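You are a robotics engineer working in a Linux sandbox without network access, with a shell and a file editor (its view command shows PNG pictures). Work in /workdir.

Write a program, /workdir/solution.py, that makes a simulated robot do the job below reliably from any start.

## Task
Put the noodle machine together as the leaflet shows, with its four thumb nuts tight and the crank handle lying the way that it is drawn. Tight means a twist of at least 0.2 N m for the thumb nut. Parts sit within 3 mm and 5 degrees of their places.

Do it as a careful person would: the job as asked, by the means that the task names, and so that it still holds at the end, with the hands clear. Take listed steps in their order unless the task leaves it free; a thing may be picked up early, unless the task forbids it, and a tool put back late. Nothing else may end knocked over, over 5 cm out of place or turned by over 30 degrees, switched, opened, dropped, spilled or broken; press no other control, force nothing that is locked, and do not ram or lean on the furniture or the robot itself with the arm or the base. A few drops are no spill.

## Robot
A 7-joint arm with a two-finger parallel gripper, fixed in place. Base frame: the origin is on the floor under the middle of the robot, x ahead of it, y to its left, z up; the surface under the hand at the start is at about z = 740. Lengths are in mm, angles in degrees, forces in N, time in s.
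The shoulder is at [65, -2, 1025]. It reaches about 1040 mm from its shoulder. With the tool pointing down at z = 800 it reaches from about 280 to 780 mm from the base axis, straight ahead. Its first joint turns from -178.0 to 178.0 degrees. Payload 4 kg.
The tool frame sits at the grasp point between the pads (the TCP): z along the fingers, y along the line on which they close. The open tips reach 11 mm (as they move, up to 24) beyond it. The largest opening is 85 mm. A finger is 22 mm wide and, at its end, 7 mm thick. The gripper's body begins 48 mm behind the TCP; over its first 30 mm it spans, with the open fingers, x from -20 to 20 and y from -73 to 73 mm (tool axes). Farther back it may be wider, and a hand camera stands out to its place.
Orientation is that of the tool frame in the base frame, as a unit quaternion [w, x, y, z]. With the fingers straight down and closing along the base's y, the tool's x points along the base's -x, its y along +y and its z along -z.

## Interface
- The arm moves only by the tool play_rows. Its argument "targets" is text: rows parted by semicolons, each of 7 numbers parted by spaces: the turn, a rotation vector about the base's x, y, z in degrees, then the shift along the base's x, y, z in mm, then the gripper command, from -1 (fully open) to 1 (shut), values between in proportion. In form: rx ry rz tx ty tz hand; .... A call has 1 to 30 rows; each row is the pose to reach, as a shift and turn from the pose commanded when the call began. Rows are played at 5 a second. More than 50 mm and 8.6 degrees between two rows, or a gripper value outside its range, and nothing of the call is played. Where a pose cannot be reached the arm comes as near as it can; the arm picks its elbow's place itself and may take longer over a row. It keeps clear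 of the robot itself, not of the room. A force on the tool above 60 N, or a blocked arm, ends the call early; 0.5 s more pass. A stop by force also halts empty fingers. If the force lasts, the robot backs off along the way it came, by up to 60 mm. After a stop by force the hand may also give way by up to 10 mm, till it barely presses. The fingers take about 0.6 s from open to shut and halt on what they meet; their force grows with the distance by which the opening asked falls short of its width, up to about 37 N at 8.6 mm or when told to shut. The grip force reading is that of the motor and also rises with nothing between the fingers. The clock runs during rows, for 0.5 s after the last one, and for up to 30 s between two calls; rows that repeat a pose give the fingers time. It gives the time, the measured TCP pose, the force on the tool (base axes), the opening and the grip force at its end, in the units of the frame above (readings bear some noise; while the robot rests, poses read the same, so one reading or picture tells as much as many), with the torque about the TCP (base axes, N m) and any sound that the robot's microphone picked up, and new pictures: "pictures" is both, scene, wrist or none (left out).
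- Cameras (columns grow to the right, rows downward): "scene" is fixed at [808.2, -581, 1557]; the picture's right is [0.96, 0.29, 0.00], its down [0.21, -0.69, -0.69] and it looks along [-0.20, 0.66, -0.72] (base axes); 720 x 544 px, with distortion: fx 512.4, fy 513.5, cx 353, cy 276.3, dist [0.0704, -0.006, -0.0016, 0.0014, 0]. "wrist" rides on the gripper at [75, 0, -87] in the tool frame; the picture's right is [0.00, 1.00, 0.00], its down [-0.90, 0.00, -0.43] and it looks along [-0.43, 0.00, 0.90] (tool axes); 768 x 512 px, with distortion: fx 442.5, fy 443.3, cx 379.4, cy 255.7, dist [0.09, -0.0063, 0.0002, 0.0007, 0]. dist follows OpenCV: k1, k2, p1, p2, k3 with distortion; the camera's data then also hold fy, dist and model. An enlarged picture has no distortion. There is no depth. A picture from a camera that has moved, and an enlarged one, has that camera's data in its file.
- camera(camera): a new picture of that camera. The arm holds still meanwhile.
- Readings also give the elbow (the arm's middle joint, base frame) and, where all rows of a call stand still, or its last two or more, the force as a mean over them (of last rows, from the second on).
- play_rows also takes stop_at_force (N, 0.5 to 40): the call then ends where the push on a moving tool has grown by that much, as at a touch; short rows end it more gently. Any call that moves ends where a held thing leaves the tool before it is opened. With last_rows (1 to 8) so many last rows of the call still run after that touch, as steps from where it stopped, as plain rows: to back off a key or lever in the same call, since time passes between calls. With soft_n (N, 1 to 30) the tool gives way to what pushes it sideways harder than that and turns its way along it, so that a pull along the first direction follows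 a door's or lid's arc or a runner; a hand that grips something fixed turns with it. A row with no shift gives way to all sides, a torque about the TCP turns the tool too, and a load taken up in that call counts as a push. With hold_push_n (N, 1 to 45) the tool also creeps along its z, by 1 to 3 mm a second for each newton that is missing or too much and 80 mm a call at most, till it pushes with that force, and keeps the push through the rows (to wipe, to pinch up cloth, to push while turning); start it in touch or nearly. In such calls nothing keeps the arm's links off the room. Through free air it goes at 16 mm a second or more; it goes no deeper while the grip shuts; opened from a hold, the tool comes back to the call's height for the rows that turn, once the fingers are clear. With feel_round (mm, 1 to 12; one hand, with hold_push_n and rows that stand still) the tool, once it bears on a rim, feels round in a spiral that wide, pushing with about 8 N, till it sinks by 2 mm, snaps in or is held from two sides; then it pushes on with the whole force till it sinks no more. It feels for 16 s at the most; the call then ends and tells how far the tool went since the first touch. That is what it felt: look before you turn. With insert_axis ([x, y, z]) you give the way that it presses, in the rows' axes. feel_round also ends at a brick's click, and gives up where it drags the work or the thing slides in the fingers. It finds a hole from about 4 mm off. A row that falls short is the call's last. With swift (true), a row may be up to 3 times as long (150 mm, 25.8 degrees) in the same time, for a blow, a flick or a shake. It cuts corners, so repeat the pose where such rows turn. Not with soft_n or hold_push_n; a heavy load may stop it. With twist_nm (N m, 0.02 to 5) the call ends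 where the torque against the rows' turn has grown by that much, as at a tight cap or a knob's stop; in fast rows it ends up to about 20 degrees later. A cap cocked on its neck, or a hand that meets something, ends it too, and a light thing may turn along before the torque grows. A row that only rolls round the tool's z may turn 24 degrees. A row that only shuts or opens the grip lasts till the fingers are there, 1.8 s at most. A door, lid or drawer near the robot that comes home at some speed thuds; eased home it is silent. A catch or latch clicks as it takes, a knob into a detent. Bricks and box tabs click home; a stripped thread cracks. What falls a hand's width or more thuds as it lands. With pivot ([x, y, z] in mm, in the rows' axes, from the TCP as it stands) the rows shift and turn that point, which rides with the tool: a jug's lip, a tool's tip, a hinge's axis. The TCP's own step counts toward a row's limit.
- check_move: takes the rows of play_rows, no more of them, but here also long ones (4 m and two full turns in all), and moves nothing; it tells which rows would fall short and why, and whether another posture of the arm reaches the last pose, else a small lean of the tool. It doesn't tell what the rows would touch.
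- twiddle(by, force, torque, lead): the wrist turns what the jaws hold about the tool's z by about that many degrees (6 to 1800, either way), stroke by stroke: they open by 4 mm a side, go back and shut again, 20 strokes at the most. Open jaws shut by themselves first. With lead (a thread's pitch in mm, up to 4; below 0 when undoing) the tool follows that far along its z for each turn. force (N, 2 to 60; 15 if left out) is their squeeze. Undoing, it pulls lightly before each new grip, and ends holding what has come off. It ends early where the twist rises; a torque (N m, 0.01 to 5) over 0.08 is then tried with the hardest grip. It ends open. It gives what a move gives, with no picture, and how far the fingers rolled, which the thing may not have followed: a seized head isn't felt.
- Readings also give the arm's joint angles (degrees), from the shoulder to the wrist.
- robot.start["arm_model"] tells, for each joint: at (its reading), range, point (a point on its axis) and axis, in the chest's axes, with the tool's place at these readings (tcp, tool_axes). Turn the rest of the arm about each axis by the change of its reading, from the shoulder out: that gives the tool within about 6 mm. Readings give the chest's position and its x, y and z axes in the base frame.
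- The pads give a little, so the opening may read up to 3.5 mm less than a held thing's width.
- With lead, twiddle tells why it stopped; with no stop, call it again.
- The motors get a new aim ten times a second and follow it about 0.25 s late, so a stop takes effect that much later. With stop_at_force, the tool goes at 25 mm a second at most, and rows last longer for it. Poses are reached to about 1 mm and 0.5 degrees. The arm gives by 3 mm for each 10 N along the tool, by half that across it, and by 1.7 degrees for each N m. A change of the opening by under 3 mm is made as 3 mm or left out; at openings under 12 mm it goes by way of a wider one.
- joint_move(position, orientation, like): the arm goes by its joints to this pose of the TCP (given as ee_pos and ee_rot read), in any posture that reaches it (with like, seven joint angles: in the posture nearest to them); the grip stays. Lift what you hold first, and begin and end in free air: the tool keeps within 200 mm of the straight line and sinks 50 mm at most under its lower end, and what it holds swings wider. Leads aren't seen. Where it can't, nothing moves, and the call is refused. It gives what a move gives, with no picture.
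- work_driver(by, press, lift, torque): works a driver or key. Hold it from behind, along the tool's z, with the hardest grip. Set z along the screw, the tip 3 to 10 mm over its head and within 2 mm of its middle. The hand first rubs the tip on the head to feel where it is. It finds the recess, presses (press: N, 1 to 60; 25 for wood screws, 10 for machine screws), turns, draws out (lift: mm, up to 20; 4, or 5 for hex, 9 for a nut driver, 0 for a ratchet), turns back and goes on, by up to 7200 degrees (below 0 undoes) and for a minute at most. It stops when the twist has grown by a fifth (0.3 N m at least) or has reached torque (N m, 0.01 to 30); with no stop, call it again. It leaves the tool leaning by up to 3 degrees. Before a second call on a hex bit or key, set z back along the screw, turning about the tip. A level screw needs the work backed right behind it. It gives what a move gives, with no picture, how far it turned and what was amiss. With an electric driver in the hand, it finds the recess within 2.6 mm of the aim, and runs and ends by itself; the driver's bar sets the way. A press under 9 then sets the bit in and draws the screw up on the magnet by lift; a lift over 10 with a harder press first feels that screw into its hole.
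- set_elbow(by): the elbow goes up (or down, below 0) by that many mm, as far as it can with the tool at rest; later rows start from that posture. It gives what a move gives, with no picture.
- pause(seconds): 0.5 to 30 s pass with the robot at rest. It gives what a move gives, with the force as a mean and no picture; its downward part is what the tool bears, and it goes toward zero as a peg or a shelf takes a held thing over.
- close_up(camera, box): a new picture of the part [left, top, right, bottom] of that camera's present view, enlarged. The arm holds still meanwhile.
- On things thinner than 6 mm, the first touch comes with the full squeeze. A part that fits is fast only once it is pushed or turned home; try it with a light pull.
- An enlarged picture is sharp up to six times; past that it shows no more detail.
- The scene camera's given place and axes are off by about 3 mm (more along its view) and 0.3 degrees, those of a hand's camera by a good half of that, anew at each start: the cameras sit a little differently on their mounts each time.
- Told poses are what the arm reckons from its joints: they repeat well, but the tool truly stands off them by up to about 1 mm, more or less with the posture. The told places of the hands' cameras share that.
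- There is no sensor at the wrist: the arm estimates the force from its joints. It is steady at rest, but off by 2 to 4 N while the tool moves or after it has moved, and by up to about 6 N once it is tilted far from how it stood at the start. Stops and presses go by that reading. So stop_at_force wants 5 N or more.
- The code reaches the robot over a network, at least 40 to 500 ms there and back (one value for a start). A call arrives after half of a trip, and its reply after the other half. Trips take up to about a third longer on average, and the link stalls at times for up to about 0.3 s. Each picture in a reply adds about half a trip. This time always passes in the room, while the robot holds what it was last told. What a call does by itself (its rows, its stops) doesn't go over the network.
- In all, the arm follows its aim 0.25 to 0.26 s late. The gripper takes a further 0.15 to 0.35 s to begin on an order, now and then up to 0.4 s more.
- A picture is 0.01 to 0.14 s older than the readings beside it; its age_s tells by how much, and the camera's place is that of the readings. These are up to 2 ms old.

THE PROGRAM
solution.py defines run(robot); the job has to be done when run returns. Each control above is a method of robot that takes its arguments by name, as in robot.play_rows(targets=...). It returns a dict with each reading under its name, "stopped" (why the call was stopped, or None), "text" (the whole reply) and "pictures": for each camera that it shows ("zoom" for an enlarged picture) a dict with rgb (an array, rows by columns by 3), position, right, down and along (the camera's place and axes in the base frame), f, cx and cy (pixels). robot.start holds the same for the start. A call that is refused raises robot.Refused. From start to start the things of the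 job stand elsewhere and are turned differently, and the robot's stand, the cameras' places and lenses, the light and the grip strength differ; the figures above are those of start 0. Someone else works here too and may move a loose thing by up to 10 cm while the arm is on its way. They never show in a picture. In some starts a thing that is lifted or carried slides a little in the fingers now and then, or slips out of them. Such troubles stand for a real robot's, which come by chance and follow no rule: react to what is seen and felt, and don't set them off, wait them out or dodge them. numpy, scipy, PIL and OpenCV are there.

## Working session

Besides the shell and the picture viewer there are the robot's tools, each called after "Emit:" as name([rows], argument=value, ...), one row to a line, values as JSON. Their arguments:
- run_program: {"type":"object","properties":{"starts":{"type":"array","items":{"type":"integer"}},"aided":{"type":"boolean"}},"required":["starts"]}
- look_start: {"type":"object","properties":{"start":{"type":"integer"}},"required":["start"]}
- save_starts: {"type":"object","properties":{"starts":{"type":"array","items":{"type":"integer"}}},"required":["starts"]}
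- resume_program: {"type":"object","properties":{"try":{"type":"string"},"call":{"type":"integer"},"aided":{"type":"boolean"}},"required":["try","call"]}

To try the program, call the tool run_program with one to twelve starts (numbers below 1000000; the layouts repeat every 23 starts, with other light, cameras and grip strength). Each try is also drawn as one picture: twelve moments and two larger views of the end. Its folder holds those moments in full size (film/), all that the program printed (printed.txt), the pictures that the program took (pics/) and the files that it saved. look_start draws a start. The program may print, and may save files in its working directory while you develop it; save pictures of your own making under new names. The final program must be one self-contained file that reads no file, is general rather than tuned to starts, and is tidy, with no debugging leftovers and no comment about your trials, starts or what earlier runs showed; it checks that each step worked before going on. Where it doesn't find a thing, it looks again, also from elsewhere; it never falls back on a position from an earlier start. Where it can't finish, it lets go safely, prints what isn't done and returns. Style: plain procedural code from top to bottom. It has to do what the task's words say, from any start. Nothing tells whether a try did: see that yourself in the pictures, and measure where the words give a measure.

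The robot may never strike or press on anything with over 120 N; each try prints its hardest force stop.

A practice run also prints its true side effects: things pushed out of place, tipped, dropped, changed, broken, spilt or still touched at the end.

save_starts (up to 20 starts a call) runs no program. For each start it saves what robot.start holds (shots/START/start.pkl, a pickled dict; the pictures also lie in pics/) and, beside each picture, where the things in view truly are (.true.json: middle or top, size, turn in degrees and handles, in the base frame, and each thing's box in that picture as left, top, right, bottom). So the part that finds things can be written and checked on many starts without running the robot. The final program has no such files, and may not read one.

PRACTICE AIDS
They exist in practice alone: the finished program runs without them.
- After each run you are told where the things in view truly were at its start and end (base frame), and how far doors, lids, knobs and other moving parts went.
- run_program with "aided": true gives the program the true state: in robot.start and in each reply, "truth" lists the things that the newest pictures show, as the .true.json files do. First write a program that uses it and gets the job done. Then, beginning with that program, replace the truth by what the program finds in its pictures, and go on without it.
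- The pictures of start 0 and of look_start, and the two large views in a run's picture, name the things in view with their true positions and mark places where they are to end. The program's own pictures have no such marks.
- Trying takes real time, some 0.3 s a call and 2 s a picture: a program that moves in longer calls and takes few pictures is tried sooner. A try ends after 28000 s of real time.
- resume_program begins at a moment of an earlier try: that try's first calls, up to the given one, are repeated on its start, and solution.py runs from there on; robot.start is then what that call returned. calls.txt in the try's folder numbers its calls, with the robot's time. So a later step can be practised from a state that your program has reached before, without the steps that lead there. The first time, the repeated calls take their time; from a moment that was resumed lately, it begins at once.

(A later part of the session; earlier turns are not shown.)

```bash
cd /workdir && sed -n 835,1420p solution.py
```

```text
    a, b = polar_ends(goal)
    top_a, top_b = a.copy(), b.copy()
    top_a[2], top_b[2] = max(a[2], height), max(b[2], height)
    path = []
    for p, r, bulge in ((a, top_a, 0), (top_a, top_b, inward), (top_b, b, 0)):
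        count = int(np.max(abs(r - p) / [2.0, 20, 20, 5, 5, 8]) + bulge / 10) + 1
        for share in np.arange(1, count + 1) / count:
            path.append(within_reach(from_polar(p + share * (r - p) - [0, bulge * np.sin(np.pi * share), 0, 0, 0, 0])))
    return path[:-1] + [goal]


# ---------------------------------------------------------------- choosing grasps and ways

THINGS = []
UPRIGHT = np.eye(4)
# How much lower a part may hang once it has slid in the fingers.
SAG = 14.0
DROPS = (0, 3, 6, 10, 15)
MOST_DROP = {'crank handle': 0, 'thumb nut': 0, 'finger guard': 3, 'feed chute': 3}
ENTRY = {'catcher': 13, 'ribbed roller': 35, 'smooth roller': 24, 'clamp bar': 27, 'thumb nut': 17, 'finger guard': 17,
         'feed chute': 17}
HALF_TURNS = [pose(), pose(yaw=180)]
ROLLS = [pose(roll=a) for a in (0, 15, -15, 30, -30, 38, -38, 45, -45)]
SYMMETRIES = {'catcher': [pose()], 'crank handle': [pose()], 'smooth roller': ROLLS[:5],
              'ribbed roller': [r @ h for r in ROLLS for h in HALF_TURNS],
              'thumb nut': [pose(yaw=a) for a in range(0, 360, 30)]}

# Where to take each part: x, y, the direction in which the jaws close, the width, heights for the finger tips, a cost.
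HOLDS = {
    'catcher': [(0, -40.6, 90, 4.8, (17, 21), 0), (0, -40.6, 0, 39.4, (16, 20), 1.5)]
    + [(x, y, 0, 2.5, (4,), 4) for x in (-65.65, 65.65) for y in (-20, 0, 20)]
    + [(x, 41.65, 90, 2.5, (4,), 3) for x in (-35, 0, 35)] + [(x, -41.65, 90, 2.5, (4,), 4) for x in (-45, 45)],
    'ribbed roller': [(0, 0, 90, 24.4, (-8, -5), 0)] + [(x, 0, 90, 24.4, (-8, -5), 4) for x in (-25, 25)],
    'smooth roller': [(4, 0, 90, 37.7, (-12, -8), 0)] + [(x, 0, 90, 37.7, (-12, -8), 4) for x in (-12, 20)],
    'bearing block': [(0, 0, 0, 21.6, (16, 22, 27, 30), 0), (0, 0, 90, 34, (16,), 1)],
    'clamp bar': [(0, 0, 0, 19.8, (1.5, 3.5), 0), (0, 0, 90, 71.8, (1.5, 3), 0.3)],
    'thumb nut': [(0, 0, a, 25.3, (4,), 0) for a in range(0, 180, 30)],
    'finger guard': [(0, 0, a, 17.6, (6,), 0.2 * (a != 90)) for a in range(0, 180, 15)],
    'feed chute': [(x, y, 0, 4, (5,), abs(y) / 15) for x in (-54, 54) for y in (-15, 0, 15)]
    + [(x, 0, 90, 64, (1.5,), 1) for x in (-54, 54)],
    'crank handle': [(11.7, y, 0, 7.9, (2,), abs(y + 36) / 10) for y in (-36, -28, -42)]
    + [(42, -65.5, 90, 18, (2,), 2.9)],
    'frame': [(114.6, 0, 90, 39.6, (50, 58), 0)],
}
# How to take a toppled part from any side: the direction in which the jaws close, the width, its half sizes across.
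TIPPING_HOLDS = {'thumb nut': [(90, 25.3, 12.55, 7.45)], 'clamp bar': [(90, 71.8, 9.9, 4.95)],
                 'bearing block': [(0, 21.6, 17, 19.5), (90, 34, 10.8, 19.5)]}


def add_thing(name, T=None, on=None):
    """List a thing. Until it has a pose it is lost; what sits in the cradle or the frame goes where that goes.

    A part that has fallen may lie in any way. If it lies askew on other things, it keeps the views that show it so.
    """
    THINGS.append({'name': name, 'shape': SHAPES[name], 'T': T, 'on': on, 'lost': T is None, 'fallen': False,
                   'askew': []})
    return THINGS[-1]


def move_thing(thing, T):
    for other in THINGS:
        if other['on'] is thing:
            other.update(T=T @ inverse(thing['T']) @ other['T'], lost=False)
    thing.update(T=T, lost=False)


def lose(thing):
    thing['on'] = None
    for other in THINGS:
        other['lost'] |= other is thing or other['on'] is thing


def named(name):
    return [thing for thing in THINGS if thing['name'] == name]


def obstacles(*left_out):
    left_out += (STATE['held'],)
    return [(t['shape'], t['T']) for t in THINGS if not t['lost'] and not any(t is other for other in left_out)]


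def middle_of(name, T):
    return apply(T, SHAPES[name]['middle'])


def inside_work_area(places):
    """How far the places lie inside the outline round the job's things, where the table is known to be free."""
    return -(places[..., :2] @ STATE['work area'][:, :2].T + STATE['work area'][:, 2]).max(-1)


def tidied(name, T):
    """Among the like poses of a symmetric part, the one for which its grasps are listed."""
    if 'roller' in name:
        return T @ pose(roll=np.degrees(np.arctan2(-T[2, 1], T[2, 2])))
    if name == 'thumb nut' and abs(T[2, 2]) < 0.985:
        return T @ pose(yaw=np.degrees(np.arctan2(-T[2, 1], -T[2, 0])))
    if name == 'clamp bar' and T[2, 2] < -0.3:
        return T @ pose(z=SHAPES[name]['high'][2], pitch=180)
    return T


def grasps_of(thing):
    """The tool's poses in the part's axes, leaning about the line on which the jaws close."""
    name, grasps = thing['name'], []
    for x, y, closing, width, floors, cost in HOLDS[name]:
        for flip, lean, (rank, floor) in itertools.product((0, 180), (0, 8, 16, 24, 32, 40, 47), enumerate(floors)):
            sine = np.sin(np.radians(lean))
            tips = pose(x, y, floor, closing - 90 + flip) @ pose(8 * sine, 0, 11 * sine, pitch=-lean) @ DOWN
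            G = tips @ pose(z=-tip_length(width))
            grasps.append({'G': G, 'width': width, 'cost': cost + 0.4 * rank + (lean / 30) ** 2,
                           'direct': cost < 3 and not (name == 'thumb nut' and lean) or 'roller' in name})
    for closing, width, *half in TIPPING_HOLDS.get(name, []) if thing['T'][2, 2] < 0.97 else []:
        for flip, side, lean in itertools.product((0, 180), (0, 90, 180, 270), (0, 20, 37, 45, 53, 70)):
            back = turn([0, side + lean, 0])[::2, 2].round(6)
            x, z = np.sign(back) * np.maximum(1.5 + 11 * abs(back[::-1]) - half, -8 * abs(back))
            tips = pose(0, 0, half[1], closing - 90 + flip) @ pose(x, 0, z, pitch=side + lean) @ DOWN
            G = tips @ pose(z=-tip_length(width))
            grasps.append({'G': G, 'width': width, 'cost': 1 + 0.5 * (lean in (20, 70)), 'direct': False})
    return grasps


def clears_table(T, width):
    points = hand_shape(width)['skin']
    return (apply(T, points)[:, 2] > TABLE + np.where(points[:, 2] < -45, 6, 0.7)).all()


def room(T, width, things, way=(0, 0, 1)):
    """The hand's least distance from the things as it comes along the way to this pose."""
    points, least = apply(T, hand_shape(width)['skin']), 5.0
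    for distance in (0, 8, 20, 40, 70):
        least = clearance(points + distance * np.array(way), things, least)
        if least < 0.7:
            return 0.0
    return least


def crowding(gap):
    return (max(0.0, 4 - gap) / 1.6) ** 2 if gap > 0 else np.inf


def look_pose(T):
    return T @ pose(z=-70)


def rate_pick(thing, grasp):
    """The cost of taking the thing with this grasp, and how far to open for it."""
    T, width, others = thing['T'] @ grasp['G'], grasp['width'], obstacles(thing)
    if not clears_table(T, width) or strain(look_pose(T)) == np.inf:
        return np.inf, None
    best = 0.0, None
    for margin in (10, 7, 5, 3.5):
        opening = float(np.clip(width + 2 * margin, 14, 85))
        if min(margin, 5) > best[0]:
            gap = room(T, opening, others + [(thing['shape'], thing['T'])])
            best = max(best, (min(margin, gap), opening), key=lambda b: b[0])
    if best[0] and clearance(apply(look_pose(T), hand_shape(85)['skin']), others) < 8:
        return np.inf, None
    return crowding(best[0]), best[1]


def release_width(width):
    return float(np.clip(width + 5, 14, 85))


def way_out(T):
    """The steepest way up that runs along the pads."""
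    way = np.array([0, 0, 1.0]) - T[2, 1] * T[:3, 1]
    return way / np.linalg.norm(way)


def rate_place(thing, T, width, staging):
    """The cost of letting go with the tool at T, and how far above it the hand has to stay."""
    best, most = (np.inf, None), 0 if staging else MOST_DROP.get(thing['name'], DROPS[-1])
    for drop in DROPS:
        if drop <= most and drop / 3 < best[0] and clears_table(shifted(T, [0, 0, drop]), width):
            ways = [(0, 0, 1)] + [way_out(T) * 0.3] * bool(abs(T[2, 1]) > 0.1)
            gap = min(room(shifted(T, [0, 0, drop]), release_width(width), obstacles(thing), way) for way in ways)
            best = min(best, (drop / 3 + crowding(gap), drop), key=lambda b: b[0])
    return best


def arrival_strain(T, entry):
    first = strain(T)
    return first if first == np.inf else max(first, strain(shifted(T, entry)))


def plan_move(thing, goals, staging, limit):
    """The cheapest grasp with which the thing can be taken and brought to one of the goals (pose, cost, entry)."""
    upside_down_nut = thing['name'] == 'thumb nut' and thing['T'][2, 2] < -0.985
    options = []
    for grasp in grasps_of(thing):
        if (staging or grasp['direct']) and clears_table(thing['T'] @ grasp['G'], grasp['width']):
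            arrivals = None
            for S in SYMMETRIES['thumb nut'][:6] if upside_down_nut else [UPRIGHT]:
                turned = dict(grasp, G=S @ grasp['G'])
                cost = grasp['cost'] + strain(thing['T'] @ turned['G'])
                if cost < limit:
                    arrivals = arrivals or [(extra + arrival_strain(goal @ grasp['G'], entry), goal)
                                            for goal, extra, entry in goals]
                    options += [(cost + more, turned, goal @ S.T) for more, goal in arrivals if cost + more < limit]
    best = None
    for cost, grasp, goal in sorted(options, key=lambda option: option[0]):
        if cost >= limit:
            break
        if 'opening' not in grasp:
            grasp['crowding'], grasp['opening'] = rate_pick(thing, grasp)
        if cost + grasp['crowding'] < limit:
            more, drop = rate_place(thing, goal @ grasp['G'], grasp['width'], staging)
            if cost + grasp['crowding'] + more < limit:
                limit = cost + grasp['crowding'] + more
                best = dict(grasp, goal=goal, drop=drop, total=limit, staging=staging)
    return best


def entry_of(name, place):
    """From where, in the frame's axes, a part goes straight to its place: there it still hangs free of the machine."""
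    return np.array([31.0, 0, 0] if name == 'crank handle' else [0, 0, ENTRY.get(name, 116 - place[2])], float)


def goals_for(name, place):
    """The poses in which a part sits rightly at its place. A nut may be set on a bit askew where the arm is short."""
    F = named('frame')[0]['T']
    T, entry = F @ pose(*place), F[:3, :3] @ entry_of(name, place)
    goals = [(T @ S, (abs(S[2, 1]) * 1.5) ** 2, entry) for S in SYMMETRIES.get(name, HALF_TURNS)]
    if name == 'thumb nut':
        outward = pose(*T[:3, 3], to_polar(T, 0)[0])
        goals += [(outward @ pose(pitch=-lean) @ inverse(outward) @ G, 2 * lean, entry) for G, _, _ in goals
                  for lean in (1.5, 3)]
    return goals


def thinned(items, most):
    return items[::1 + (len(items) - 1) // most] if items else items


def free_spots(thing, rest):
    """For each heading, the poses (with a cost) in which the part would lie free among the job's things."""
    free = np.ones((600, 600), np.uint8)
    for shape, T in obstacles(thing):
        corners = apply(T, np.vstack(shape['solids']))[:, :2]
        cv2.fillConvexPoly(free, cv2.convexHull(np.rint(corners / 4 + 300).astype(np.int32)), 0)
    gaps = 4 * cv2.distanceTransform(free, cv2.DIST_L2, 3)
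    grid = 4.0 * np.dstack(np.meshgrid(*[np.arange(-300, 300)] * 2))
    inside = inside_work_area(grid)
    handy = (inside > 0) & (abs(np.linalg.norm(grid - STATE['shoulder'][:2], axis=2) - 600) < 270)
    rows, columns = 4 * np.array(np.nonzero(handy[::4, ::4]))
    places = np.c_[grid[rows, columns], np.full(len(rows), TABLE)]
    distant = np.linalg.norm(places - thing['T'][:3, 3], axis=1) / 400
    distant += (np.maximum(50 - inside[rows, columns], 0) / 30) ** 2
    distant += sum(4 * (np.linalg.norm(places - place, axis=1) < 60)
                   for missing, place in STATE['misses'] if missing == 'room')
    spots = []
    for yaw in range(0, 360, 20):
        T = pose(yaw=yaw) @ rest
        T[:2, 3] -= middle_of(thing['name'], T)[:2]
        cells = np.unique(np.rint(apply(T, skin_of(thing['shape']))[:, :2] / 4).astype(int), axis=0)
        gap = gaps[rows[:, None] + cells[:, 1], columns[:, None] + cells[:, 0]].min(1)
        support = (inside[rows[:, None] + cells[:, 1], columns[:, None] + cells[:, 0]] > 0).mean(1)
        costs = (np.maximum(50 - gap, 0) / 22) ** 2 + 12 * (1 - support) + distant
        order = [i for i in np.argsort(costs) if gap[i] >= 8 and support[i] > 0.75]
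        spots.append([(shifted(T, places[i]), costs[i]) for i in thinned(order[:400], 200)])
    return spots


def spots_toward(thing, rest, goals, staging, limit):
    """Free spots, listed as goals, from which the part could go on to one of the given goals."""
    usable, others = [], obstacles(thing)
    for grasp in grasps_of(thing) if goals else []:
        lying = shifted(rest, [0, 0, TABLE]) @ grasp['G']
        if (staging or grasp['direct']) and lying[2, 2] < -0.5 and clears_table(lying, grasp['width']):
            options = [(grasp['cost'] + extra + arrival_strain(goal @ grasp['G'], entry), goal)
                       for goal, extra, entry in goals]
            options = [option for option in sorted(options, key=lambda option: option[0])[:3] if option[0] < limit]
            for cost, goal in options[:3 if staging else 1]:
                cost += rate_place(thing, goal @ grasp['G'], grasp['width'], staging)[0]
                usable.append((cost, grasp['G'], grasp['width']))
    usable = sorted((u for u in usable if u[0] < limit), key=lambda u: u[0])[:8]
    spots = []
    for same_heading in free_spots(thing, rest) if usable else []:
        rated = [min(((extra + cost + strain(T @ G), T, G, width) for cost, G, width in usable), key=lambda r: r[0])
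                 for T, extra in same_heading]
        rated = thinned([r for r in sorted(rated, key=lambda r: r[0])[:45] if r[0] < limit], 15)
        roomy = ((T, cost, [0, 0, 20]) for cost, T, G, width in rated if room(T @ G, width + 10, others) > 3)
        spots += itertools.islice(roomy, 4)
    return spots


def plan_staging(thing, goals, limit):
    """A move to a free spot from which the part can go on to the goals; a toppled one is tipped up in stages."""
    rests, staging = RESTS[thing['name']], False
    sides = [rest @ S for rest in rests if abs(rest[2, 2]) < 0.5 for S in HALF_TURNS]
    for lying in [rests[:1]] + [sides, [rest for rest in rests if rest[2, 2] < -0.5]] * bool(thing['T'][2, 2] < 0.97):
        spots = [spot for rest in lying for spot in spots_toward(thing, rest, goals, staging, limit)]
        for _ in range(6):
            plan = plan_move(thing, spots, True, limit + 10)
            if plan is None:
                break
            was, thing['T'] = thing['T'], tidied(thing['name'], plan['goal'])
            onward = plan_move(thing, goals, staging, limit)
            thing['T'] = was
            if onward:
                return plan
            spots = [spot for spot in spots if not np.allclose(spot[0][:, 3], plan['goal'][:, 3])]
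        goals, staging, limit = spots, True, limit + 10
    return None


def plan_removal(thing, point, distance):
    """A move that takes a loose part to a free spot at least so far from the point."""
    spots = []
    for rest, S in itertools.product(RESTS[thing['name']], HALF_TURNS):
        for same_heading in free_spots(thing, rest @ S):
            spots += [(T, cost, [0, 0, 20])
                      for T, cost in same_heading if np.linalg.norm(T[:3, 3] - point) > distance][:30:10]
    return plan_move(thing, spots, True, 26.0)


def plan_clearing(things):
    """Which loose part to take from beside one of the things, or from farther round one that only lacks a free spot."""
    loose = [other for other in THINGS if other['name'] in PARTS and other['on'] is None and not other['lost']]
    for thing in things:
        reach = 200 if plan_move(thing, [(thing['T'], 0, [0, 0, 20])], True, 26.0) else 25
        points, shape = apply(thing['T'], skin_of(thing['shape'])), thing['shape']
        gaps = [(clearance(points, [(other['shape'], other['T'])], reach), other)
                for other in loose if other is not thing]
        for gap, other in sorted(gaps, key=lambda pair: pair[0]):
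            distance = reach + shape['radius'] + other['shape']['radius']
            plan = gap < reach and plan_removal(other, apply(thing['T'], shape['middle']), distance)
            if plan:
                return other, plan
    return None, None


def choose_move(things, goals):
    """Which of the things to take, and how: straight to a goal where that goes well, else by way of a free spot."""
    ready = [thing for thing in things if not thing['askew'] or 'roller' in thing['name']]
    plan, thing = min([(plan_move(thing, goals, False, 16.0), thing) for thing in ready] + [(None, None)],
                      key=lambda p: p[0]['total'] if p[0] else np.inf)
    if plan is None or plan['total'] > 9:
        for other in things:
            staged = plan_staging(other, goals, plan['total'] - 4 if plan else 16.0)
            if staged:
                return other, staged
    return (thing, plan) if plan else plan_clearing(things)


def crank_room(F):
    """How far the crank would stay from the leaflet on its way in, if the frame stood at F."""
    name, place = STEPS[-1]
    points = [apply(F @ pose(*(place + share * entry_of(name, place))), skin_of(SHAPES[name])) for share in (0, 1)]
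    return clearance(np.vstack(points), [(thing['shape'], thing['T']) for thing in named('leaflet')])


def drag_goals(frame):
    """Where a short pull at its gearbox can bring the frame so that the crank gets room. It turns as it slides."""
    others = obstacles(frame, *[thing for thing in THINGS if thing['on'] is frame])
    centre, goals = pose(*frame['shape']['middle'][:2]), []
    for length, direction in itertools.product((10, 16, 22, 28, 35, 42), np.radians(np.arange(0, 360, 15))):
        x, y = length * np.cos(direction), length * np.sin(direction)
        F = frame['T'] @ centre @ pose(x, y, 0, 0.68 * y) @ inverse(centre)
        if abs(y) < 30 and crank_room(F) > 14:
            gap = clearance(apply(F, skin_of(frame['shape'])), others)
            goals += [(F, length / 20 + crowding(gap / 3) + crowding(crank_room(F) / 6), [0, 0, 0])] * bool(gap > 4)
    return goals


def carried_points():
    points, held = hand_shape(STATE['width'])['skin'][::5], STATE['held']
    points = points[points[:, 2] > -280]
    return points if held is None else np.vstack([points, apply(STATE['in hand'], skin_of(held['shape'])[::2])])


def cheapest_walk(costs, heights, start, end):
    """The cheapest walk through a grid of (stage of turning, row, column), in which the turning only goes on."""
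    index, links = np.arange(costs.size).reshape(costs.shape), []
    for step in itertools.product((0, 1), (-1, 0, 1), (-1, 0, 1)):
        here, there = (tuple(slice(max(0, -sign * s), n - max(0, sign * s)) for s, n in zip(step, costs.shape))
                       for sign in (1, -1))
        length = np.linalg.norm(np.multiply(step, (10, 15, 15))) + abs(heights[here] - heights[there])
        links.append([(length * (costs[here] + costs[there])).ravel(), index[here].ravel(), index[there].ravel()])
    prices, origins, ends = (np.concatenate(column) for column in zip(*links))
    before = dijkstra(csr_matrix((prices, (origins, ends)), (costs.size,) * 2), indices=index[start],
                      return_predecessors=True)[1]
    walk = [index[end]]
    while walk[-1] != index[start]:
        walk.append(before[walk[-1]])
    return np.unravel_index(walk[::-1], costs.shape)


def low_route(goal):
    """Poses that bring the load over the goal close above the table, round other things rather than over them.

    A roller is drawn straight up out of its place and goes across at one height.
    """
    start, (a, b), points = STATE['tool'], polar_ends(goal), carried_points()
    load = apply(STATE['in hand'], skin_of(STATE['held']['shape']))
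    grid = np.dstack(np.meshgrid(*[5.0 * np.arange(-150, 151)] * 2)) + (start[:2, 3] + goal[:2, 3]) / 2
    ground = relief(obstacles(), grid, TABLE)
    ground = np.maximum(ground + SAG * (ground > TABLE), np.where(inside_work_area(grid) < -45, TABLE + 60, 0))
    ground = cv2.dilate(ground.astype(np.float32), cv2.getStructuringElement(cv2.MORPH_ELLIPSE, (7, 7)))
    places, heights, costs = grid[60:-60:3, 60:-60:3], [], []
    shares = np.linspace(0, 1, 2 + int(max(abs(b[0] + b[5] - a[0] - a[5]), np.linalg.norm(b[3:5] - a[3:5])) / 9))
    for polar in a + shares[:, None] * (b - a):
        R = from_polar(polar)[:3, :3]
        heights.append(resting_height(ground, points @ R.T, 5.0, 60, 3) + 12)
        wrist = np.dstack([places, heights[-1]]) - WRIST_TO_TCP * R[:, 2] - STATE['shoulder']
        twist = polar[0] + polar[5] - np.degrees(np.arctan2(wrist[..., 1], wrist[..., 0]))
        awkward = np.maximum(abs(np.linalg.norm(wrist, axis=2) - 520) - 195, 0) + np.maximum(abs(twist) - 155, 0)
        fall = heights[-1] + (load @ R[2]).min() - TABLE
        astray = np.maximum(25 - inside_work_area(places + R[:2] @ load.mean(0)), 0)
        costs.append(1 + 3 * awkward + (astray / 15) ** 2 + (fall / 30) ** 2 * ('roller' not in STATE['held']['name']))
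    first, last = (np.rint((T[1::-1, 3] - places[0, 0, ::-1]) / 15).clip(0, len(places) - 1).astype(int)
                   for T in (start, goal))
    walk = cheapest_walk(np.array(costs), np.array(heights), (0, *first), (len(shares) - 1, *last))
    track = np.c_[places[walk[1:]], shares[walk[0]]]
    track[0, :2], track[-1, :2] = start[:2, 3], goal[:2, 3]
    track[1:-1] = (track[:-2] + track[1:-1] + track[2:]) / 3
    z = np.array(heights)[walk]
    z[0], z[-1] = max(z[0], start[2, 3]), max(z[-1], goal[2, 3])
    apart = np.maximum(abs(np.arange(len(z))[:, None] - np.arange(len(z))) - 1, 0)
    z = (z - 25 * apart * ('roller' not in STATE['held']['name'])).max(1)
    for rise in (0, 15, 40, 80):
        path = [within_reach(pose(x, y, height + rise) @ pose(*-T[:3, 3]) @ T)
                for (x, y, share), height in zip(track, z) for T in [from_polar(a + share * (b - a))]]
        if all(clearance(apply(T, points), obstacles(), 5) >= 5 and apply(T, points)[:, 2].min() > TABLE + 5
               for T in path):
            break
    return path


# ---------------------------------------------------------------- moving about and looking

COUNTS = {'frame': 1, 'cradle': 1, 'catcher': 1, 'finger guard': 1, 'feed chute': 1, 'crank handle': 1, 'clamp bar': 2,
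          'bearing block': 4, 'thumb nut': 4}
# Where to look from: degrees beside the frame, radius and lean of the hand.
OVERVIEW = [(36, 445, 16), (0, 460, 16), (-34, 500, 19), (-30, 700, 32), (0, 680, 28), (28, 680, 32)]
OUTSKIRTS = [(52, 620, 22), (18, 395, 3), (-18, 410, 5), (-55, 520, 22), (-48, 700, 32), (-15, 740, 38)]
REVIEW = (0, 80, -80)
# Ways for the empty hand: how far it rises, and how far it draws in toward the robot.
DETOURS = [(0, 0), (25, 0), (50, 0), (80, 0), (110, 0), (80, 70), (150, 0), (150, 80), (220, 60), (300, 100)]
OVERHEAD = 1070.0
IN_NOTCHES = [5, 0.02, 0.02, 0.01, 0.01, 0.01]


def check_load():
    """Make sure that the fingers still have what they took, and that it has not tipped over between them."""
    thing, tool = STATE['held'], STATE['tool']
    if thing is not None and STATE['width'] < STATE['hold'] - min(4.0, 0.6 * STATE['hold']):
        thing['T'] = tool @ STATE['in hand']
        if grip_command(STATE['width'] - 4) < STATE['grip']:
            STATE.update({'hold': STATE['width'], 'in hand': inverse(tool) @ shifted(thing['T'], [0, 0, -SAG])})
            raise Trouble('the %s has tipped over in the fingers' % thing['name'])
        thing['lost'], STATE['held'] = True, None
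        raise Trouble('the %s slipped out of the fingers' % thing['name'])


def drive(path, pace):
    """Follow a path through free air, and keep the elbow up."""
    reply = follow(path, pace)
    check_load()
    q = joints_for(path[-1])
    sunk = q is not None and reply['elbow'][2] < STATE['shoulder'][2] + UPPER_ARM * np.cos(np.radians(q[1])) - 25
    if sunk and not reply['stopped']:
        take_reading(STATE['robot'].set_elbow(by=300))
        check_load()
    if reply['stopped'] or pose_error(path[-1])[0] > 8:
        raise Trouble('the arm was stopped on its way')


def unwind():
    """If the shoulder has swung over into its other posture, bring it back, high above the table."""
    azimuth = to_polar(STATE['tool'], 0)[0]
    if abs(STATE['reply']['joint angles'][0] - azimuth) > 75:
        T = from_polar([azimuth, 480, OVERHEAD + 30, 0, 0, 0])
        follow(route(T, T[2, 3], 0), 25.0)
        x, y, z, w = Rotation.from_matrix(T[:3, :3]).as_quat().tolist()
        take_reading(STATE['robot'].joint_move(position=T[:3, 3].tolist(), orientation=[w, x, y, z],
                                               like=joints_for(T).tolist()))


def travel(goal):
    """Take the empty hand to a pose by the lowest way that keeps it well clear of everything."""
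    unwind()
    points, things = carried_points(), obstacles()
    low = max(STATE['tool'][2, 3], goal[2, 3])
    for rise, inward in DETOURS:
        height = min(low + rise, max(low, 1150))
        path = route(goal, height, inward)
        swept = [apply(T, points) for T in path if T[2, 3] > height - 0.1]
        if all(p[:, 2].min() > TABLE + 50 and clearance(p, things, 20) >= 20 for p in swept):
            break
    drive(path, 44.0)


def carry(goal):
    """Bring the load gently to a place straight above the goal, in stretches after each of which it is checked."""
    path = low_route(goal)
    for stretch in np.array_split(path, 1 + len(path) // 12):
        drive(stretch, 16.0)


def look():
    view = make_view(STATE['robot'].camera(camera='wrist')['pictures']['wrist'])
    view.update(T=view['told'] @ STATE['camera error'], hand=[(hand_shape(STATE['width']), STATE['tool'])])
    if STATE['held'] is not None:
        view['hand'].append((STATE['held']['shape'], STATE['tool'] @ STATE['in hand']))
    return view


def look_from(T):
    travel(T)
    return look()


def aimed_at(point, distance, twist=0.0):
    """A tool pose whose camera has the point in the middle of its picture, leaning as far as the arm's length asks."""
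    azimuth, radius = to_polar(pose(*point), 0)[:2]
    aim = apply(WRIST_CAMERA, [0, -0.12 * distance, distance])
    for lean in (0, 10, 20, 30, 40):
        T = from_polar([azimuth, radius, point[2], 0, -lean, twist]) @ pose(*-aim)
        if np.linalg.norm(wrist_from_shoulder(T)) < FULL_STRETCH + 20:
            break
    return within_reach(T)


def look_over(stations):
    return [look_from(within_reach(from_polar([STATE['azimuth'] + side, radius, OVERHEAD, 0, -lean, 0])))
            for side, radius, lean in stations]


def level(T):
    """Axes at T that are turned only about the upright."""
    return pose(*T[:3, 3], heading(T, 0 if abs(T[2, 0]) < 0.7 else 1))


def refit(name, T, views, others, reach=5.0):
    """Fit a part that rests on the table, allowing for the collar of an upturned nut, which hardly shows."""
    turning = 0 if name == 'thumb nut' and T[2, 2] ** 2 > 0.5 else min(8.0, 75 * reach / SHAPES[name]['radius'])
    T, score = fit(SHAPES[name], T, views, ON_TABLE, [reach, reach, 0, 0, 0, turning], level(T), others)
    return T, score * (1.3 if name == 'thumb nut' and T[2, 2] < -0.9 else 1.0)


def enlarged(view, points):
    """An enlarged picture of that part of the present view in which the points lie."""
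    pixels, size = project(view, points), np.array(view['rgb'].shape[1::-1])
    half = np.maximum(np.ptp(pixels, axis=0) / 2 + 20, size / 8)
    corners = np.clip((pixels.min(0) + pixels.max(0)) / 2 + [-half, half], 0, size)
    if np.ptp(corners, axis=0).min() < 50:
        return view
    reply = STATE['robot'].close_up(camera='wrist', box=corners.astype(int).ravel().tolist())
    close = make_view(reply['pictures']['zoom'])
    return dict(close, T=view['T'] @ inverse(view['told']) @ close['told'], hand=view['hand'])


def look_closely(name, T):
    """Fit a doubtful find anew from the two sides on which least hides it. A mere likeness shows from one side only."""
    points, things = apply(T, skin_of(SHAPES[name])), obstacles()
    stations = [aimed_at(middle_of(name, T), 380, twist) for twist in (0, 100, -100)]
    stations.sort(key=lambda U: sum(blocked(*other, points, (U @ WRIST_CAMERA)[:3, 3]).sum() for other in things))
    views = [enlarged(look_from(U), points) for U in stations[:2]]
    T = refit(name, T, views, things, 7.0)[0]
    return T, np.sqrt(np.prod([refit(name, T, [view], things, 2.0)[1] for view in views]))


def sinks_in(name, T, things):
    """Whether a part at T would lie partly inside one of the things."""
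    points = np.vstack([skin_of(SHAPES[name])] + [solid.mean(0) for solid in SHAPES[name]['solids']])
    return clearance(apply(T, points), things, 1.0) < -4


def overlaps(name, T, things):
    """Whether a part at T would lie in or under one of the things."""
    points = apply(T, SHAPES[name]['points'][::4])
    return any(blocked(shape, place, points, T[:3, 3] + [0, 0, 5000]).mean() > 0.15 for shape, place in things)


def matches(name, search, count, rest=UPRIGHT, left_out=None):
    """Fitted poses of the part that lie clear of the known things, the best first."""
    things, found = obstacles(left_out), []
    for T in candidates(name, rest, search, count):
        if not overlaps(name, T, things):
            found.append(refit(name, T, search['views'], search['blockers']))
    return sorted((match for match in found if not sinks_in(name, match[0], things)), key=lambda match: -match[1])


def green_spot(scene):
```

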